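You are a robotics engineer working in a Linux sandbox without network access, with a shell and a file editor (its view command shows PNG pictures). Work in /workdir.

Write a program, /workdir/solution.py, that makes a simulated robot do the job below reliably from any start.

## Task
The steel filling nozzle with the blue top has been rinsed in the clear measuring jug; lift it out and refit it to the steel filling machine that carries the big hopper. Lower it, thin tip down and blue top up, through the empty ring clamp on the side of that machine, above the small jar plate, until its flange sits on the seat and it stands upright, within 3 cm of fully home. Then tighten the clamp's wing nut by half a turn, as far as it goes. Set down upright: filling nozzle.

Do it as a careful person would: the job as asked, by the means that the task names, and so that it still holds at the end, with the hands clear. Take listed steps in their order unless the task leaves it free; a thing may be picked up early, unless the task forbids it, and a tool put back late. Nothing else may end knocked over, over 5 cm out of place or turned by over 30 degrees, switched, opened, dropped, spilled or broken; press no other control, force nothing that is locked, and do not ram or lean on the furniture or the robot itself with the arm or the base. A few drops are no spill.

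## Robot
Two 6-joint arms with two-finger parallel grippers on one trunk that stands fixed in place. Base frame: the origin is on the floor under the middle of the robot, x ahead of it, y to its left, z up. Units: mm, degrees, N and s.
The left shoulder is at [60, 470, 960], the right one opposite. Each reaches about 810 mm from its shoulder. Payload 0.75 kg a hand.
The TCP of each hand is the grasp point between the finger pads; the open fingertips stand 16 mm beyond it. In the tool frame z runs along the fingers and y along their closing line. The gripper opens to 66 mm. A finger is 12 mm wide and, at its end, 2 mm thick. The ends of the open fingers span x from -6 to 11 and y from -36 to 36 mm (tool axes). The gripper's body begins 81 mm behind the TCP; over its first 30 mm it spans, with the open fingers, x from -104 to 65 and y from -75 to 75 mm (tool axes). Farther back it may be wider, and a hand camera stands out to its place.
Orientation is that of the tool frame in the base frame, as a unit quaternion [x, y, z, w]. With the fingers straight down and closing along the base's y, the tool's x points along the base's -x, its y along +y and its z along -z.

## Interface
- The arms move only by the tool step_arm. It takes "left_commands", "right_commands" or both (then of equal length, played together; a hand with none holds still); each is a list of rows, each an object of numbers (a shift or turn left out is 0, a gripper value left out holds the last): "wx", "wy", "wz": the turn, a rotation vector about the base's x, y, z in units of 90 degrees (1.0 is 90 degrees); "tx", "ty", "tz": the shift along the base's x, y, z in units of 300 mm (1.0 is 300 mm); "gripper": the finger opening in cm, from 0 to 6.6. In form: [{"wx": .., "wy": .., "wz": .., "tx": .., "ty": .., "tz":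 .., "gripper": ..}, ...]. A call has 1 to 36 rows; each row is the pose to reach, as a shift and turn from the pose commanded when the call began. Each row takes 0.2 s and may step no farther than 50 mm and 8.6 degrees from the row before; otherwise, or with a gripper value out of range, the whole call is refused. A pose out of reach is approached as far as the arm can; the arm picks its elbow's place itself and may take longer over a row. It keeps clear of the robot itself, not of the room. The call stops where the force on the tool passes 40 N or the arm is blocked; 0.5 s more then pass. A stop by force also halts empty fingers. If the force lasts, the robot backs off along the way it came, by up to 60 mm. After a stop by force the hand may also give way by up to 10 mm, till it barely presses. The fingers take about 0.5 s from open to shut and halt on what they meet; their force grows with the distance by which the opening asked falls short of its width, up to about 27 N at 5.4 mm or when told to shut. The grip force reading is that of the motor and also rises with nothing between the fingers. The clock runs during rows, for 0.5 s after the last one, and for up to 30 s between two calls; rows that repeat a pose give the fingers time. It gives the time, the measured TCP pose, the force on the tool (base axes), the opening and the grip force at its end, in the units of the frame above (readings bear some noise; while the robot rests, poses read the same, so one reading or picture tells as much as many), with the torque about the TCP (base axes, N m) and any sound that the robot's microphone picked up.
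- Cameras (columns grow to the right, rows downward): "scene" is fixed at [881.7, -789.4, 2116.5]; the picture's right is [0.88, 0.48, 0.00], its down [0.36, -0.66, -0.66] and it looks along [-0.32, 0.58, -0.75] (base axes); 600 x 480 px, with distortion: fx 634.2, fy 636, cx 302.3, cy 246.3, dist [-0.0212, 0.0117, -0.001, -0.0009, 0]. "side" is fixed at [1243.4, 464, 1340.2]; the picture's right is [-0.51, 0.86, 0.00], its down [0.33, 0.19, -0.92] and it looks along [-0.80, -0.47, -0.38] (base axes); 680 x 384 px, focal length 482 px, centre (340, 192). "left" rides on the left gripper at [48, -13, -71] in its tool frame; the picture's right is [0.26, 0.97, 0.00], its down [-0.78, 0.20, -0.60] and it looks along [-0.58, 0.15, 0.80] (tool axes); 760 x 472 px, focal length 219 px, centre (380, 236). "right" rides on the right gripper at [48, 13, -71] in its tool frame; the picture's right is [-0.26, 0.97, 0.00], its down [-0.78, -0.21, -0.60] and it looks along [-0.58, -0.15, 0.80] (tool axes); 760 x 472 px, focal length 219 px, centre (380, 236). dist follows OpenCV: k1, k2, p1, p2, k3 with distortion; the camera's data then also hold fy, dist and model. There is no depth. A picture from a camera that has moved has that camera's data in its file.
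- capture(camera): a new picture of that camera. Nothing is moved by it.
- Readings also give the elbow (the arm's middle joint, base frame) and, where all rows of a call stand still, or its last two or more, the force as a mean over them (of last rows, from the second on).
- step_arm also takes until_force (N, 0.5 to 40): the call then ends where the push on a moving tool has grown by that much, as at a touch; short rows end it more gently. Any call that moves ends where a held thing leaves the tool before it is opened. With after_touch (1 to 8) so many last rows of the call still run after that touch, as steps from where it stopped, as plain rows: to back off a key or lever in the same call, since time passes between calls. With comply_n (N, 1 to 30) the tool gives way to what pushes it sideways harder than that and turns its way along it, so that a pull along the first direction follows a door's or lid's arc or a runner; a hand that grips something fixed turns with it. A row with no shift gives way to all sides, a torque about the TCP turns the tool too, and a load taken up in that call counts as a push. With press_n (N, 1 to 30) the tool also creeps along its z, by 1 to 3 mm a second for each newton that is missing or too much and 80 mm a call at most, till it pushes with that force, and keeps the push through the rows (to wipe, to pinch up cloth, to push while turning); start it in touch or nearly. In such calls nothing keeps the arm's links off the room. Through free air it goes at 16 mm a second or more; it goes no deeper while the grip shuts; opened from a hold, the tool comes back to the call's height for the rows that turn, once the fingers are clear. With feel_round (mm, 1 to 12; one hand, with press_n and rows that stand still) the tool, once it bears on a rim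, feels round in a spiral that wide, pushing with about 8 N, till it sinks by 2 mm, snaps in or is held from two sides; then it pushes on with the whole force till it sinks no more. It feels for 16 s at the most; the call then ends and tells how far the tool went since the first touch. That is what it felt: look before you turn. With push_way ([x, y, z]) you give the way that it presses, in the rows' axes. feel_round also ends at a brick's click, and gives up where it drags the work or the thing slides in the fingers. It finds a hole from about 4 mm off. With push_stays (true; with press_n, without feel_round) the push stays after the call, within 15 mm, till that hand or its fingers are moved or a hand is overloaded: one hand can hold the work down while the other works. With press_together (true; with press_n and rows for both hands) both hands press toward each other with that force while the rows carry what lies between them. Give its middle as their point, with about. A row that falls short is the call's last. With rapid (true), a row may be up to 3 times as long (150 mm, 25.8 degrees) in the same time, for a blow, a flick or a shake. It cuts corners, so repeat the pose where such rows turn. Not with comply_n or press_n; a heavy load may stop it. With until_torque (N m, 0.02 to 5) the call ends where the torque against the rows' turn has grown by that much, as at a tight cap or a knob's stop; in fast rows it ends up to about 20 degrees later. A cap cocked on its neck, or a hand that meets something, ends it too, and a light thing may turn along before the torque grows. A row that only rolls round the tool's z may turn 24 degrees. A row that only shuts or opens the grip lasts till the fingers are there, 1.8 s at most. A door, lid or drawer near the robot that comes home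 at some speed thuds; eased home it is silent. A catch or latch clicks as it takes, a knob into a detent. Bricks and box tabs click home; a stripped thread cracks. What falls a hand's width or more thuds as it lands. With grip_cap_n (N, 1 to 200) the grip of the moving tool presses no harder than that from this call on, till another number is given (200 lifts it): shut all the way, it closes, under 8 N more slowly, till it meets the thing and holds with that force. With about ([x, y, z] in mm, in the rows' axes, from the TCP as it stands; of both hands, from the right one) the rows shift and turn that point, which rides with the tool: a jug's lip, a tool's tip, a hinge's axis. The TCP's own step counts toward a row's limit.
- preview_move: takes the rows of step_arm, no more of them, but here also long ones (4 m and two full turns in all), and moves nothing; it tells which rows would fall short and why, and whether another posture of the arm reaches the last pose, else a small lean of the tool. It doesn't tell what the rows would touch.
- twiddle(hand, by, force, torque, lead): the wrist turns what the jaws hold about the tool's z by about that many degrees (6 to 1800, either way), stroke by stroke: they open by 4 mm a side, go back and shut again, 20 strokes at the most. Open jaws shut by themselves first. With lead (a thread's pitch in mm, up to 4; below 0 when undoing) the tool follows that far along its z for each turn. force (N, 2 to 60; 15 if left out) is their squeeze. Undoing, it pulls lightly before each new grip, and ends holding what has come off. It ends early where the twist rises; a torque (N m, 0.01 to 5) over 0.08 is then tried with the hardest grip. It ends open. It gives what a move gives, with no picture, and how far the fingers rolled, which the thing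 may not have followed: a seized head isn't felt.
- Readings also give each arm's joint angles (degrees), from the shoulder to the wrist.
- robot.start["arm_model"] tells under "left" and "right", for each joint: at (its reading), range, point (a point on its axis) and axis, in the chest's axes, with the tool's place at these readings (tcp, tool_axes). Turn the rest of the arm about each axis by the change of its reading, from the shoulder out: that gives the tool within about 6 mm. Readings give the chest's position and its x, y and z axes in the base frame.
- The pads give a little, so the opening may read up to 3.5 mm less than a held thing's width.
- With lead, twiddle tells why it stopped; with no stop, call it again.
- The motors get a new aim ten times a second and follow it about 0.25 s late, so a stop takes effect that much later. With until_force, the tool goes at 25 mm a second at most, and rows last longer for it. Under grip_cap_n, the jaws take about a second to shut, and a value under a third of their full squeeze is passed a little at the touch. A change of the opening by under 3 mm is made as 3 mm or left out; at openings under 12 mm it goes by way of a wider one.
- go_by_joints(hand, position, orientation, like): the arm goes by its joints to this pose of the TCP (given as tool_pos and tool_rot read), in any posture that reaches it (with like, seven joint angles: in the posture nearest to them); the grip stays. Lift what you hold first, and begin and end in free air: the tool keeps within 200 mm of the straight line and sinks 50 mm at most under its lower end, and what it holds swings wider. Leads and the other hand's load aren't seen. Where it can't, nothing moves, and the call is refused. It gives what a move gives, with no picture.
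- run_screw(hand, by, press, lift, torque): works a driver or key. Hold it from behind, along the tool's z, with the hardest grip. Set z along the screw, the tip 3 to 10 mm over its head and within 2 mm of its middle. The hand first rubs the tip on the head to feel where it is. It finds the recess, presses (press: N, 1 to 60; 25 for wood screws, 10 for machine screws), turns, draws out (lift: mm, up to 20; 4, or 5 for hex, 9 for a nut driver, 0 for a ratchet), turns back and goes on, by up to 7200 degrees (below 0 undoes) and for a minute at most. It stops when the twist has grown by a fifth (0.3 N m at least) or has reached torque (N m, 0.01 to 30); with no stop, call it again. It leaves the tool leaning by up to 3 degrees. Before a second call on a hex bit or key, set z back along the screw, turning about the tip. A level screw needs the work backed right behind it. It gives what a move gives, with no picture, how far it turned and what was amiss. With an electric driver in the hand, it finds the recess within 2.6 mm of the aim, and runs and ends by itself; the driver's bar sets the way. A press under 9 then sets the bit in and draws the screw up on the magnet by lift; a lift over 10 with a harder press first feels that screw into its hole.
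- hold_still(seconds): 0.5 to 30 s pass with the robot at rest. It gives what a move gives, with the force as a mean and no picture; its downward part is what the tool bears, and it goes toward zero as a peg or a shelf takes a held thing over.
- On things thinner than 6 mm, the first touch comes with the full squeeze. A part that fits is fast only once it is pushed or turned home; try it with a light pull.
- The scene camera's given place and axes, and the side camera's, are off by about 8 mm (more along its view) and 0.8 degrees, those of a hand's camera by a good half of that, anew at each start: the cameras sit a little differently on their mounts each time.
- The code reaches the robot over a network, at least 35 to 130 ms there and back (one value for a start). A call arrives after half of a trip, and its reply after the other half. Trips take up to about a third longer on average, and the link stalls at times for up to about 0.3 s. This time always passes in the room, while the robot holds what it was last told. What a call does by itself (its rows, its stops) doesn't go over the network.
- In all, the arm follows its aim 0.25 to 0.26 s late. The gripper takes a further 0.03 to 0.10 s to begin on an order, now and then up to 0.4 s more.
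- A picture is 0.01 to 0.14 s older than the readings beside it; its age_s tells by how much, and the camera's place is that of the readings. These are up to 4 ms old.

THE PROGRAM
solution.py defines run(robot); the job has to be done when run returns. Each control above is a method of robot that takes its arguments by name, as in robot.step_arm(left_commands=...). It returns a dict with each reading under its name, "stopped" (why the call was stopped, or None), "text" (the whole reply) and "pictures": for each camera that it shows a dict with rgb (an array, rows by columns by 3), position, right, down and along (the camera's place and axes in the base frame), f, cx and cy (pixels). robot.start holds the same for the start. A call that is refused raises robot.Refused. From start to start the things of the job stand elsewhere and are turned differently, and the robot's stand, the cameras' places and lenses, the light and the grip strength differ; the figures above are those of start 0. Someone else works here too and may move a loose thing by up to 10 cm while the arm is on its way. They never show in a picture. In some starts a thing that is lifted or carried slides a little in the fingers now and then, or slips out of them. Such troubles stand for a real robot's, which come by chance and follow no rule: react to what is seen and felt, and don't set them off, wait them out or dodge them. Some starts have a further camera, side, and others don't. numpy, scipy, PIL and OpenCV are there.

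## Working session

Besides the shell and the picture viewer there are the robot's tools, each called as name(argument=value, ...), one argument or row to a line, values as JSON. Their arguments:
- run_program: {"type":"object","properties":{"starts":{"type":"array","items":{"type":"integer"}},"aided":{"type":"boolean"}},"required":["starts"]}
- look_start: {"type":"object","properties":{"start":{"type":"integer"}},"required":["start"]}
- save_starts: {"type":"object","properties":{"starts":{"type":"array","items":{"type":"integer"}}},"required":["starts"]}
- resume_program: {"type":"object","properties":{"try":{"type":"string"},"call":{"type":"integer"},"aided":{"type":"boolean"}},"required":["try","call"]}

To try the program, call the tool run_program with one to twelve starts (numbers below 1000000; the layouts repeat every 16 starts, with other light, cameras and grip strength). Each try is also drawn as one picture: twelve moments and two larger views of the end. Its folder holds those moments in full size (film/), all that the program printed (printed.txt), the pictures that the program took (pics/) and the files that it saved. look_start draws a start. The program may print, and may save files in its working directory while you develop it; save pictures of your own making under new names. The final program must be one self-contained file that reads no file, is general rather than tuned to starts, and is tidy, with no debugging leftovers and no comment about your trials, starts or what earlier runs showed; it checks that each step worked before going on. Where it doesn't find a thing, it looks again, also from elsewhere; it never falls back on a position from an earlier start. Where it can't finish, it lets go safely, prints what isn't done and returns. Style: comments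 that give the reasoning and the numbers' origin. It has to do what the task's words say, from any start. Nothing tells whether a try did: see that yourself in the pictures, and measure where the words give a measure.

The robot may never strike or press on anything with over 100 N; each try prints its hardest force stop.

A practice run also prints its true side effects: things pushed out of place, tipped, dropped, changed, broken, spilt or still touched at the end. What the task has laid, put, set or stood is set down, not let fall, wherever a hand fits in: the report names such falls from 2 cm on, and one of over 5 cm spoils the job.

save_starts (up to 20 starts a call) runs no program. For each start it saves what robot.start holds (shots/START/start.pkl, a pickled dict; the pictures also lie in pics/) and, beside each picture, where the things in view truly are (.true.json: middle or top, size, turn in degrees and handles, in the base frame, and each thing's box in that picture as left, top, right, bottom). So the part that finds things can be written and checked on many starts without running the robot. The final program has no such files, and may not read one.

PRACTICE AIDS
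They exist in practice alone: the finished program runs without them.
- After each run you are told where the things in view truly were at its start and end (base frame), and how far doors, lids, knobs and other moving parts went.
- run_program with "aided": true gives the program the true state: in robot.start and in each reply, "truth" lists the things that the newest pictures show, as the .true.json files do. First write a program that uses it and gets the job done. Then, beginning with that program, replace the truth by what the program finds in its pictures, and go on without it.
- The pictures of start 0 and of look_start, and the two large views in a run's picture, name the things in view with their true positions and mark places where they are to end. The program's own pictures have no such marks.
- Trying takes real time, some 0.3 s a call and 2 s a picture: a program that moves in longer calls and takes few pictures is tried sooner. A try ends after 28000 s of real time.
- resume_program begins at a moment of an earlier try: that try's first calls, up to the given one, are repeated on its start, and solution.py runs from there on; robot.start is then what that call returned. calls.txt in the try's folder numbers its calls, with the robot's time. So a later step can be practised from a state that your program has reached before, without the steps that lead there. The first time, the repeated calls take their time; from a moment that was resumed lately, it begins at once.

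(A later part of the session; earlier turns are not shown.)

run_program(
  starts=[128,129,130,131,132,133,134,135],
  aided=false,
)

```text
start 128: the program ran to its end; ended at 92 s after 62 calls; force stops 0; side effects: none; picture: runs/038_start128/film.png
truly, at the start (base frame, mm): wide filling nozzle middle [475.0, 53.0, 968.0], turned -90.0 degrees; nozzle holder top [750.0, 320.0, 918.0], turned -90.0 degrees; clamp wing nut middle [724.0, 272.0, 1023.0], turned to 180.0 degrees (shut 0.0, open 180.0); lotion jug middle [475.0, 38.0, 920.0], turned -90.0 degrees
truly, at the end (base frame, mm): wide filling nozzle middle [749.0, 319.0, 1044.0], turned -90.0 degrees; nozzle holder top [750.0, 320.0, 918.0], turned -90.0 degrees; clamp wing nut middle [723.0, 272.0, 1023.0], turned to -0.0 degrees (shut 0.0, open 180.0); nozzle clamp middle [732.0, 310.0, 1024.0], turned to 0.2 degrees (shut 0.0, open 40.0); rear clamp half middle [768.0, 310.0, 1024.0], turned to 0.2 degrees (shut 0.0, open 40.0); fill button middle [675.0, 480.0, 951.0], slid to -0.0 (shut 0.0, open 3.0); purge cup middle [850.0, 210.0, 876.0], turned -90.0 degrees; lotion jug middle [475.0, 38.0, 920.0], turned -90.0 degrees; hopper lid middle [850.0, 475.0, 1282.0], turned -90.0 degrees; open cream jar middle [645.0, 10.0, 868.0], turned -40.0 degrees; dose dial middle [675.0, 610.0, 955.0], turned to 120.0 degrees (shut 0.0, open 120.0); seals drawer middle [502.0, 130.0, 738.0], slid to 0.0 (shut 0.0, open 340.0); fine filling nozzle middle [1005.0, 410.0, 974.0], turned -90.0 degrees; open cream jar middle [660.0, -75.0, 868.0], turned -15.0 degrees
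truly, parts that move: clamp wing nut turns from 0 (shut) to 180 (open) degrees: 180 at the start, -0 to 180 on the way, -0 at the end; nozzle clamp turns from 0 (shut) to 40 (open) degrees: 0 at the start, 0 to 0.6 on the way, 0.2 at the end; rear clamp half turns from 0 (shut) to 40 (open) degrees: 0 at the start, 0 to 0.6 on the way, 0.2 at the end; fill button slides from 0 (shut) to 3 (open) mm: -0 at the start, -0 to -0 on the way, -0 at the end; dose dial turns from 0 (shut) to 120 (open) degrees: 120 at the start, 120 to 120 on the way, 120 at the end; seals drawer slides from 0 (shut) to 340 (open) mm: 0 at the start, 0 to 0 on the way, 0 at the end; filler power switch turns from 0 (shut) to 90 (open) degrees: 90 at the start, 90 to 90 on the way, 90 at the end; filler piston slides from 0 (shut) to 40 (open) mm: -0 at the start, -0 to -0 on the way, -0 at the end
Done: the nozzle stands in the ring clamp, and the wing nut is at its stop.

start 129: the program ran to its end; ended at 107 s after 73 calls; force stops 0; side effects: none; picture: runs/038_start129/film.png
truly, at the start (base frame, mm): wide filling nozzle middle [469.0, -30.0, 968.0], turned -90.0 degrees; nozzle holder top [700.0, 170.0, 918.0], turned -90.0 degrees; clamp wing nut middle [674.0, 122.0, 1023.0], turned to 180.0 degrees (shut 0.0, open 180.0); lotion jug middle [469.0, -45.0, 920.0], turned -90.0 degrees; jar cap middle [595.0, -425.0, 886.0], turned -50.0 degrees; filled cream jar middle [595.0, -425.0, 868.0], turned -50.0 degrees; jar cap middle [605.0, -340.0, 886.0], turned -90.0 degrees; jar puck middle [630.0, -575.0, 892.0], turned -87.0 degrees; filled cream jar middle [605.0, -340.0, 868.0], turned -90.0 degrees
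truly, at the end (base frame, mm): wide filling nozzle middle [699.0, 170.0, 1044.0], turned -99.0 degrees; nozzle holder top [700.0, 170.0, 918.0], turned -90.0 degrees; clamp wing nut middle [672.0, 123.0, 1023.0], turned to -0.0 degrees (shut 0.0, open 180.0); nozzle clamp middle [682.0, 161.0, 1024.0], turned to 1.3 degrees (shut 0.0, open 40.0); rear clamp half middle [718.0, 161.0, 1024.0], turned to 1.3 degrees (shut 0.0, open 40.0); fill button middle [625.0, 330.0, 951.0], slid to -0.0 (shut 0.0, open 3.0); lotion jug middle [469.0, -45.0, 920.0], turned -90.0 degrees; purge cup middle [800.0, 60.0, 876.0], turned -90.0 degrees; hopper lid middle [800.0, 325.0, 1282.0], turned -90.0 degrees; open cream jar middle [595.0, -140.0, 868.0], turned -40.0 degrees; dose dial middle [625.0, 460.0, 955.0], turned to 120.0 degrees (shut 0.0, open 120.0); jar cap middle [595.0, -425.0, 886.0], turned -50.0 degrees; seals drawer middle [452.0, -20.0, 738.0], slid to 0.0 (shut 0.0, open 340.0); fine filling nozzle middle [955.0, 260.0, 974.0], turned -90.0 degrees; filled cream jar middle [595.0, -425.0, 868.0], turned -50.0 degrees; open cream jar middle [610.0, -225.0, 868.0], turned -15.0 degrees
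truly, parts that move: clamp wing nut turns from 0 (shut) to 180 (open) degrees: 180 at the start, -0 to 180 on the way, -0 at the end; nozzle clamp turns from 0 (shut) to 40 (open) degrees: 0 at the start, 0 to 1.9 on the way, 1.3 at the end; rear clamp half turns from 0 (shut) to 40 (open) degrees: 0 at the start, 0 to 1.9 on the way, 1.3 at the end; fill button slides from 0 (shut) to 3 (open) mm: -0 at the start, -0 to -0 on the way, -0 at the end; dose dial turns from 0 (shut) to 120 (open) degrees: 120 at the start, 120 to 120 on the way, 120 at the end; filler piston slides from 0 (shut) to 40 (open) mm: -0 at the start, -0 to -0 on the way, -0 at the end; seals drawer slides from 0 (shut) to 340 (open) mm: 0 at the start, 0 to 0 on the way, 0 at the end; filler power switch turns from 0 (shut) to 90 (open) degrees: 90 at the start, 90 to 90 on the way, 90 at the end
Done: the nozzle stands in the ring clamp, and the wing nut is at its stop.

start 130: the program ran to its end; ended at 91 s after 61 calls; force stops 0; side effects: none; picture: runs/038_start130/film.png
truly, at the start (base frame, mm): wide filling nozzle middle [382.0, 170.0, 968.0], turned -90.0 degrees; nozzle holder top [700.0, 370.0, 918.0], turned -90.0 degrees; clamp wing nut middle [674.0, 322.0, 1023.0], turned to 180.0 degrees (shut 0.0, open 180.0); lotion jug middle [382.0, 155.0, 920.0], turned -90.0 degrees; fill button middle [625.0, 530.0, 951.0], slid to -0.0 (shut 0.0, open 3.0); nozzle clamp middle [683.0, 360.0, 1024.0], turned to 0.0 degrees (shut 0.0, open 40.0); check scale tare button middle [579.0, -610.0, 867.0], slid to -0.0 (shut 0.0, open 2.0); rear clamp half middle [717.0, 360.0, 1024.0], turned to 0.0 degrees (shut 0.0, open 40.0); dose dial middle [625.0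, 660.0, 955.0], turned to 120.0 degrees (shut 0.0, open 120.0); jar puck middle [630.0, -375.0, 892.0], turned -87.0 degrees
truly, at the end (base frame, mm): wide filling nozzle middle [699.0, 369.0, 1044.0], turned -82.0 degrees; nozzle holder top [700.0, 370.0, 918.0], turned -90.0 degrees; clamp wing nut middle [673.0, 322.0, 1023.0], turned to -0.0 degrees (shut 0.0, open 180.0); nozzle clamp middle [682.0, 360.0, 1024.0], turned to 0.5 degrees (shut 0.0, open 40.0); rear clamp half middle [718.0, 360.0, 1024.0], turned to 0.5 degrees (shut 0.0, open 40.0); fill button middle [625.0, 530.0, 951.0], slid to -0.0 (shut 0.0, open 3.0); lotion jug middle [382.0, 155.0, 920.0], turned -90.0 degrees; purge cup middle [800.0, 260.0, 876.0], turned -90.0 degrees; hopper lid middle [800.0, 525.0, 1282.0], turned -90.0 degrees; open cream jar middle [595.0, 60.0, 868.0], turned -40.0 degrees; dose dial middle [625.0, 660.0, 955.0], turned to 120.0 degrees (shut 0.0, open 120.0); fine filling nozzle middle [955.0, 460.0, 974.0], turned -90.0 degrees; open cream jar middle [610.0, -25.0, 868.0], turned -15.0 degrees; check scale tare button middle [579.0, -610.0, 867.0], slid to -0.0 (shut 0.0, open 2.0); jar puck middle [630.0, -375.0, 892.0], turned -87.0 degrees
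truly, parts that move: clamp wing nut turns from 0 (shut) to 180 (open) degrees: 180 at the start, -0 to 180 on the way, -0 at the end; fill button slides from 0 (shut) to 3 (open) mm: -0 at the start, -0 to -0 on the way, -0 at the end; nozzle clamp turns from 0 (shut) to 40 (open) degrees: 0 at the start, 0 to 0.6 on the way, 0.5 at the end; check scale tare button slides from 0 (shut) to 2 (open) mm: -0 at the start, -0 to -0 on the way, -0 at the end; rear clamp half turns from 0 (shut) to 40 (open) degrees: 0 at the start, 0 to 0.6 on the way, 0.5 at the end; dose dial turns from 0 (shut) to 120 (open) degrees: 120 at the start, 120 to 120 on the way, 120 at the end; filler piston slides from 0 (shut) to 40 (open) mm: -0 at the start, -0 to -0 on the way, -0 at the end; seals drawer slides from 0 (shut) to 340 (open) mm: 0 at the start, 0 to 0 on the way, 0 at the end
Done: the nozzle stands in the ring clamp, and the wing nut is at its stop.

start 131: the program ran to its end; ended at 115 s after 74 calls; force stops 0; side effects: none; picture: runs/038_start131/film.png
truly, at the start (base frame, mm): wide filling nozzle middle [314.0, -80.0, 968.0], turned -90.0 degrees; nozzle holder top [650.0, 120.0, 918.0], turned -90.0 degrees; clamp wing nut middle [624.0, 72.0, 1023.0], turned to 180.0 degrees (shut 0.0, open 180.0); lotion jug middle [314.0, -95.0, 920.0], turned -90.0 degrees; fill button middle [575.0, 280.0, 951.0], slid to -0.0 (shut 0.0, open 3.0); nozzle clamp middle [633.0, 110.0, 1024.0], turned to 0.0 degrees (shut 0.0, open 40.0); rear clamp half middle [667.0, 110.0, 1024.0], turned to 0.0 degrees (shut 0.0, open 40.0); dose dial middle [575.0, 410.0, 955.0], turned to 120.0 degrees (shut 0.0, open 120.0); open cream jar middle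 [545.0, -190.0, 868.0], turned -40.0 degrees; seals drawer middle [402.0, -70.0, 738.0], slid to 0.0 (shut 0.0, open 340.0); open cream jar middle [560.0, -275.0, 868.0], turned -15.0 degrees
truly, at the end (base frame, mm): wide filling nozzle middle [650.0, 120.0, 1044.0], turned -96.0 degrees; nozzle holder top [650.0, 120.0, 918.0], turned -90.0 degrees; clamp wing nut middle [624.0, 72.0, 1023.0], turned to -0.0 degrees (shut 0.0, open 180.0); nozzle clamp middle [633.0, 110.0, 1024.0], turned to -0.0 degrees (shut 0.0, open 40.0); rear clamp half middle [667.0, 110.0, 1024.0], turned to -0.0 degrees (shut 0.0, open 40.0); fill button middle [575.0, 280.0, 951.0], slid to -0.0 (shut 0.0, open 3.0); lotion jug middle [314.0, -95.0, 920.0], turned -90.0 degrees; purge cup middle [750.0, 10.0, 876.0], turned -90.0 degrees; hopper lid middle [750.0, 275.0, 1282.0], turned -90.0 degrees; open cream jar middle [545.0, -190.0, 868.0], turned -40.0 degrees; jar cap middle [545.0, -475.0, 886.0], turned -50.0 degrees; dose dial middle [575.0, 410.0, 955.0], turned to 120.0 degrees (shut 0.0, open 120.0); jar cap middle [555.0, -390.0, 886.0], turned -90.0 degrees; filled cream jar middle [545.0, -475.0, 868.0], turned -50.0 degrees; filled cream jar middle [555.0, -390.0, 868.0], turned -90.0 degrees; fine filling nozzle middle [905.0, 210.0, 974.0], turned -90.0 degrees
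truly, parts that move: clamp wing nut turns from 0 (shut) to 180 (open) degrees: 180 at the start, -0 to 180 on the way, -0 at the end; fill button slides from 0 (shut) to 3 (open) mm: -0 at the start, -0 to -0 on the way, -0 at the end; nozzle clamp turns from 0 (shut) to 40 (open) degrees: 0 at the start, 0 to 0.1 on the way, -0 at the end; rear clamp half turns from 0 (shut) to 40 (open) degrees: 0 at the start, 0 to 0.1 on the way, -0 at the end; dose dial turns from 0 (shut) to 120 (open) degrees: 120 at the start, 120 to 120 on the way, 120 at the end; seals drawer slides from 0 (shut) to 340 (open) mm: 0 at the start, 0 to 0 on the way, 0 at the end
Done: the nozzle stands in the ring clamp, and the wing nut is at its stop.

start 132: the program ran to its end; ended at 99 s after 65 calls; force stops 0; side effects: none; picture: runs/038_start132/film.png
truly, at the start (base frame, mm): wide filling nozzle middle [375.0, -198.0, 968.0], turned -90.0 degrees; nozzle holder top [650.0, -80.0, 918.0], turned -90.0 degrees; clamp wing nut middle [624.0, -128.0, 1023.0], turned to 180.0 degrees (shut 0.0, open 180.0); lotion jug middle [375.0, -213.0, 920.0], turned -90.0 degrees; filler power switch middle [575.0, 340.0, 955.0], turned to 90.0 degrees (shut 0.0, open 90.0); open cream jar middle [545.0, -390.0, 868.0], turned -40.0 degrees; nozzle clamp middle [633.0, -90.0, 1024.0], turned to 0.0 degrees (shut 0.0, open 40.0); rear clamp half middle [667.0, -90.0, 1024.0], turned to 0.0 degrees (shut 0.0, open 40.0); dose dial middle [575.0, 210.0, 955.0], turned to 120.0 degrees (shut 0.0, open 120.0); seals drawer middle [402.0, -270.0, 738.0], slid to 0.0 (shut 0.0, open 340.0); open cream jar middle [560.0, -475.0, 868.0], turned -15.0 degrees
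truly, at the end (base frame, mm): wide filling nozzle middle [649.0, -81.0, 1044.0], turned -68.0 degrees; nozzle holder top [650.0, -80.0, 918.0], turned -90.0 degrees; clamp wing nut middle [623.0, -128.0, 1023.0], turned to -0.0 degrees (shut 0.0, open 180.0); nozzle clamp middle [632.0, -90.0, 1024.0], turned to 0.4 degrees (shut 0.0, open 40.0); rear clamp half middle [668.0, -90.0, 1024.0], turned to 0.4 degrees (shut 0.0, open 40.0); lotion jug middle [375.0, -213.0, 920.0], turned -90.0 degrees; fill button middle [575.0, 80.0, 951.0], slid to -0.0 (shut 0.0, open 3.0); purge cup middle [750.0, -190.0, 876.0], turned -90.0 degrees; hopper lid middle [750.0, 75.0, 1282.0], turned -90.0 degrees; open cream jar middle [545.0, -390.0, 868.0], turned -40.0 degrees; filler power switch middle [575.0, 340.0, 955.0], turned to 90.0 degrees (shut 0.0, open 90.0); dose dial middle [575.0, 210.0, 955.0], turned to 120.0 degrees (shut 0.0, open 120.0); fine filling nozzle middle [905.0, 10.0, 974.0], turned -90.0 degrees; open cream jar middle [560.0, -475.0, 868.0], turned -15.0 degrees
truly, parts that move: clamp wing nut turns from 0 (shut) to 180 (open) degrees: 180 at the start, -0 to 180 on the way, -0 at the end; filler power switch turns from 0 (shut) to 90 (open) degrees: 90 at the start, 90 to 90 on the way, 90 at the end; nozzle clamp turns from 0 (shut) to 40 (open) degrees: 0 at the start, 0 to 0.4 on the way, 0.4 at the end; rear clamp half turns from 0 (shut) to 40 (open) degrees: 0 at the start, 0 to 0.4 on the way, 0.4 at the end; dose dial turns from 0 (shut) to 120 (open) degrees: 120 at the start, 120 to 120 on the way, 120 at the end; seals drawer slides from 0 (shut) to 340 (open) mm: 0 at the start, 0 to 0 on the way, 0 at the end; fill button slides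 from 0 (shut) to 3 (open) mm: -0 at the start, -0 to -0 on the way, -0 at the end; filler piston slides from 0 (shut) to 40 (open) mm: -0 at the start, -0 to -0 on the way, -0 at the end
Done: the nozzle stands in the ring clamp, and the wing nut is at its stop.

start 133: the program ran to its end; ended at 97 s after 64 calls; force stops 0; side effects: none; picture: runs/038_start133/film.png
truly, at the start (base frame, mm): wide filling nozzle middle [375.0, -84.0, 968.0], turned -90.0 degrees; nozzle holder top [650.0, 220.0, 918.0], turned -90.0 degrees; clamp wing nut middle [624.0, 172.0, 1023.0], turned to 180.0 degrees (shut 0.0, open 180.0); jar cap middle [545.0, -375.0, 886.0], turned -50.0 degrees; nozzle clamp middle [633.0, 210.0, 1024.0], turned to 0.0 degrees (shut 0.0, open 40.0); filled cream jar middle [545.0, -375.0, 868.0], turned -50.0 degrees; fill button middle [575.0, 380.0, 951.0], slid to -0.0 (shut 0.0, open 3.0); jar puck middle [580.0, -525.0, 892.0], turned -87.0 degrees; jar cap middle [555.0, -290.0, 886.0], turned -90.0 degrees; lotion jug middle [375.0, -99.0, 920.0], turned -90.0 degrees; rear clamp half middle [667.0, 210.0, 1024.0], turned to 0.0 degrees (shut 0.0, open 40.0); filled cream jar middle [555.0, -290.0, 868.0], turned -90.0 degrees; packing drawer middle [402.0, -530.0, 738.0], slid to 0.0 (shut 0.0, open 340.0)
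truly, at the end (base frame, mm): wide filling nozzle middle [649.0, 220.0, 1044.0], turned -85.0 degrees; nozzle holder top [650.0, 220.0, 918.0], turned -90.0 degrees; clamp wing nut middle [624.0, 172.0, 1023.0], turned to -0.0 degrees (shut 0.0, open 180.0); nozzle clamp middle [633.0, 210.0, 1024.0], turned to 0.0 degrees (shut 0.0, open 40.0); rear clamp half middle [667.0, 210.0, 1024.0], turned to 0.0 degrees (shut 0.0, open 40.0); fill button middle [575.0, 380.0, 951.0], slid to -0.0 (shut 0.0, open 3.0); purge cup middle [750.0, 110.0, 876.0], turned -90.0 degrees; hopper lid middle [750.0, 375.0, 1282.0], turned -90.0 degrees; open cream jar middle [545.0, -90.0, 868.0], turned -40.0 degrees; lotion jug middle [375.0, -99.0, 920.0], turned -90.0 degrees; dose dial middle [575.0, 510.0, 955.0], turned to 120.0 degrees (shut 0.0, open 120.0); jar cap middle [545.0, -375.0, 886.0], turned -50.0 degrees; filled cream jar middle [545.0, -375.0, 868.0], turned -50.0 degrees; jar puck middle [580.0, -525.0, 892.0], turned -87.0 degrees; jar cap middle [555.0, -290.0, 886.0], turned -90.0 degrees; fine filling nozzle middle [905.0, 310.0, 974.0], turned -90.0 degrees
truly, parts that move: clamp wing nut turns from 0 (shut) to 180 (open) degrees: 180 at the start, -0 to 180 on the way, -0 at the end; nozzle clamp turns from 0 (shut) to 40 (open) degrees: 0 at the start, 0 to 0.7 on the way, 0 at the end; fill button slides from 0 (shut) to 3 (open) mm: -0 at the start, -0 to -0 on the way, -0 at the end; rear clamp half turns from 0 (shut) to 40 (open) degrees: 0 at the start, 0 to 0.7 on the way, 0 at the end; packing drawer slides from 0 (shut) to 340 (open) mm: 0 at the start, 0 to 0 on the way, 0 at the end; dose dial turns from 0 (shut) to 120 (open) degrees: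 120 at the start, 120 to 120 on the way, 120 at the end; filler piston slides from 0 (shut) to 40 (open) mm: -0 at the start, -0 to -0 on the way, -0 at the end
Done: the nozzle stands in the ring clamp, and the wing nut is at its stop.

start 134: the program ran to its end; ended at 91 s after 61 calls; force stops 0; side effects: none; picture: runs/038_start134/film.png
truly, at the start (base frame, mm): wide filling nozzle middle [298.0, 20.0, 968.0], turned -90.0 degrees; nozzle holder top [650.0, 220.0, 918.0], turned -90.0 degrees; clamp wing nut middle [624.0, 172.0, 1023.0], turned to 180.0 degrees (shut 0.0, open 180.0); fill button middle [575.0, 380.0, 951.0], slid to -0.0 (shut 0.0, open 3.0); nozzle clamp middle [633.0, 210.0, 1024.0], turned to 0.0 degrees (shut 0.0, open 40.0); lotion jug middle [298.0, 5.0, 920.0], turned -90.0 degrees; jar cap middle [545.0, -375.0, 886.0], turned -50.0 degrees; rear clamp half middle [667.0, 210.0, 1024.0], turned to 0.0 degrees (shut 0.0, open 40.0); filled cream jar middle [545.0, -375.0, 868.0], turned -50.0 degrees; jar puck middle [580.0, -525.0, 892.0], turned -87.0 degrees; dose dial middle [575.0, 510.0, 955.0], turned to 120.0 degrees (shut 0.0, open 120.0); jar cap middle [555.0, -290.0, 886.0], turned -90.0 degrees; filled cream jar middle [555.0, -290.0, 868.0], turned -90.0 degrees; packing drawer middle [402.0, -530.0, 738.0], slid to 0.0 (shut 0.0, open 340.0)
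truly, at the end (base frame, mm): wide filling nozzle middle [649.0, 221.0, 1044.0], turned -81.0 degrees; nozzle holder top [650.0, 220.0, 918.0], turned -90.0 degrees; clamp wing nut middle [624.0, 172.0, 1023.0], turned to -0.0 degrees (shut 0.0, open 180.0); nozzle clamp middle [633.0, 210.0, 1024.0], turned to 0.0 degrees (shut 0.0, open 40.0); rear clamp half middle [667.0, 210.0, 1024.0], turned to 0.0 degrees (shut 0.0, open 40.0); fill button middle [575.0, 380.0, 951.0], slid to -0.0 (shut 0.0, open 3.0); purge cup middle [750.0, 110.0, 876.0], turned -90.0 degrees; lotion jug middle [298.0, 5.0, 920.0], turned -90.0 degrees; hopper lid middle [750.0, 375.0, 1282.0], turned -90.0 degrees; open cream jar middle [545.0, -90.0, 868.0], turned -40.0 degrees; jar cap middle [545.0, -375.0, 886.0], turned -50.0 degrees; filled cream jar middle [545.0, -375.0, 868.0], turned -50.0 degrees; jar puck middle [580.0, -525.0, 892.0], turned -87.0 degrees; jar cap middle [555.0, -290.0, 886.0], turned -90.0 degrees; fine filling nozzle middle [905.0, 310.0, 974.0], turned -90.0 degrees; open cream jar middle [560.0, -175.0, 868.0], turned -15.0 degrees
truly, parts that move: clamp wing nut turns from 0 (shut) to 180 (open) degrees: 180 at the start, -0 to 180 on the way, -0 at the end; fill button slides from 0 (shut) to 3 (open) mm: -0 at the start, -0 to -0 on the way, -0 at the end; nozzle clamp turns from 0 (shut) to 40 (open) degrees: 0 at the start, 0 to 0.3 on the way, 0 at the end; rear clamp half turns from 0 (shut) to 40 (open) degrees: 0 at the start, 0 to 0.3 on the way, 0 at the end; dose dial turns from 0 (shut) to 120 (open) degrees: 120 at the start, 120 to 120 on the way, 120 at the end; packing drawer slides from 0 (shut) to 340 (open) mm: 0 at the start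, 0 to 0 on the way, 0 at the end; seals drawer slides from 0 (shut) to 340 (open) mm: 0 at the start, 0 to 0 on the way, 0 at the end; filler piston slides from 0 (shut) to 40 (open) mm: -0 at the start, -0 to -0 on the way, -0 at the end
Done: the nozzle stands in the ring clamp, and the wing nut is at its stop.

start 135: the program ran to its end; ended at 99 s after 64 calls; force stops 0; side effects: none; picture: runs/038_start135/film.png
truly, at the start (base frame, mm): wide filling nozzle middle [475.0, -47.0, 968.0], turned -90.0 degrees; nozzle holder top [750.0, 320.0, 918.0], turned -90.0 degrees; clamp wing nut middle [724.0, 272.0, 1023.0], turned to 180.0 degrees (shut 0.0, open 180.0); lotion jug middle [475.0, -62.0, 920.0], turned -90.0 degrees
truly, at the end (base frame, mm): wide filling nozzle middle [749.0, 320.0, 1044.0], turned -83.0 degrees; nozzle holder top [750.0, 320.0, 918.0], turned -90.0 degrees; clamp wing nut middle [723.0, 272.0, 1023.0], turned to -0.0 degrees (shut 0.0, open 180.0); nozzle clamp middle [732.0, 310.0, 1024.0], turned to 0.6 degrees (shut 0.0, open 40.0); rear clamp half middle [768.0, 310.0, 1024.0], turned to 0.6 degrees (shut 0.0, open 40.0); fill button middle [675.0, 480.0, 951.0], slid to -0.0 (shut 0.0, open 3.0); purge cup middle [850.0, 210.0, 876.0], turned -90.0 degrees; open cream jar middle [645.0, 10.0, 868.0], turned -40.0 degrees; hopper lid middle [850.0, 475.0, 1282.0], turned -90.0 degrees; dose dial middle [675.0, 610.0, 955.0], turned to 120.0 degrees (shut 0.0, open 120.0); lotion jug middle [475.0, -62.0, 920.0], turned -90.0 degrees; seals drawer middle [502.0, 130.0, 738.0], slid to 0.0 (shut 0.0, open 340.0); fine filling nozzle middle [1005.0, 410.0, 974.0], turned -90.0 degrees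; open cream jar middle [660.0, -75.0, 868.0], turned -15.0 degrees
truly, parts that move: clamp wing nut turns from 0 (shut) to 180 (open) degrees: 180 at the start, -0 to 180 on the way, -0 at the end; nozzle clamp turns from 0 (shut) to 40 (open) degrees: 0 at the start, 0 to 0.6 on the way, 0.6 at the end; rear clamp half turns from 0 (shut) to 40 (open) degrees: 0 at the start, 0 to 0.6 on the way, 0.6 at the end; fill button slides from 0 (shut) to 3 (open) mm: -0 at the start, -0 to -0 on the way, -0 at the end; dose dial turns from 0 (shut) to 120 (open) degrees: 120 at the start, 120 to 120 on the way, 120 at the end; filler piston slides from 0 (shut) to 40 (open) mm: -0 at the start, -0 to -0 on the way, -0 at the end; seals drawer slides from 0 (shut) to 340 (open) mm: 0 at the start, 0 to 0 on the way, 0 at the end; filler power switch turns from 0 (shut) to 90 (open) degrees: 90 at the start, 90 to 90 on the way, 90 at the end
Done: the nozzle stands in the ring clamp, and the wing nut is at its stop.
```

```bash
cd /workdir && md5sum solution.py && wc -l solution.py && ls runs | tail -12
```

```text
9be29d6f3f97e22bda4031fdf9956bcc  solution.py
1294 solution.py
037_start96
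037_start97
037_start98
037_start99
038_start128
038_start129
038_start130
038_start131
038_start132
038_start133
038_start134
038_start135
```

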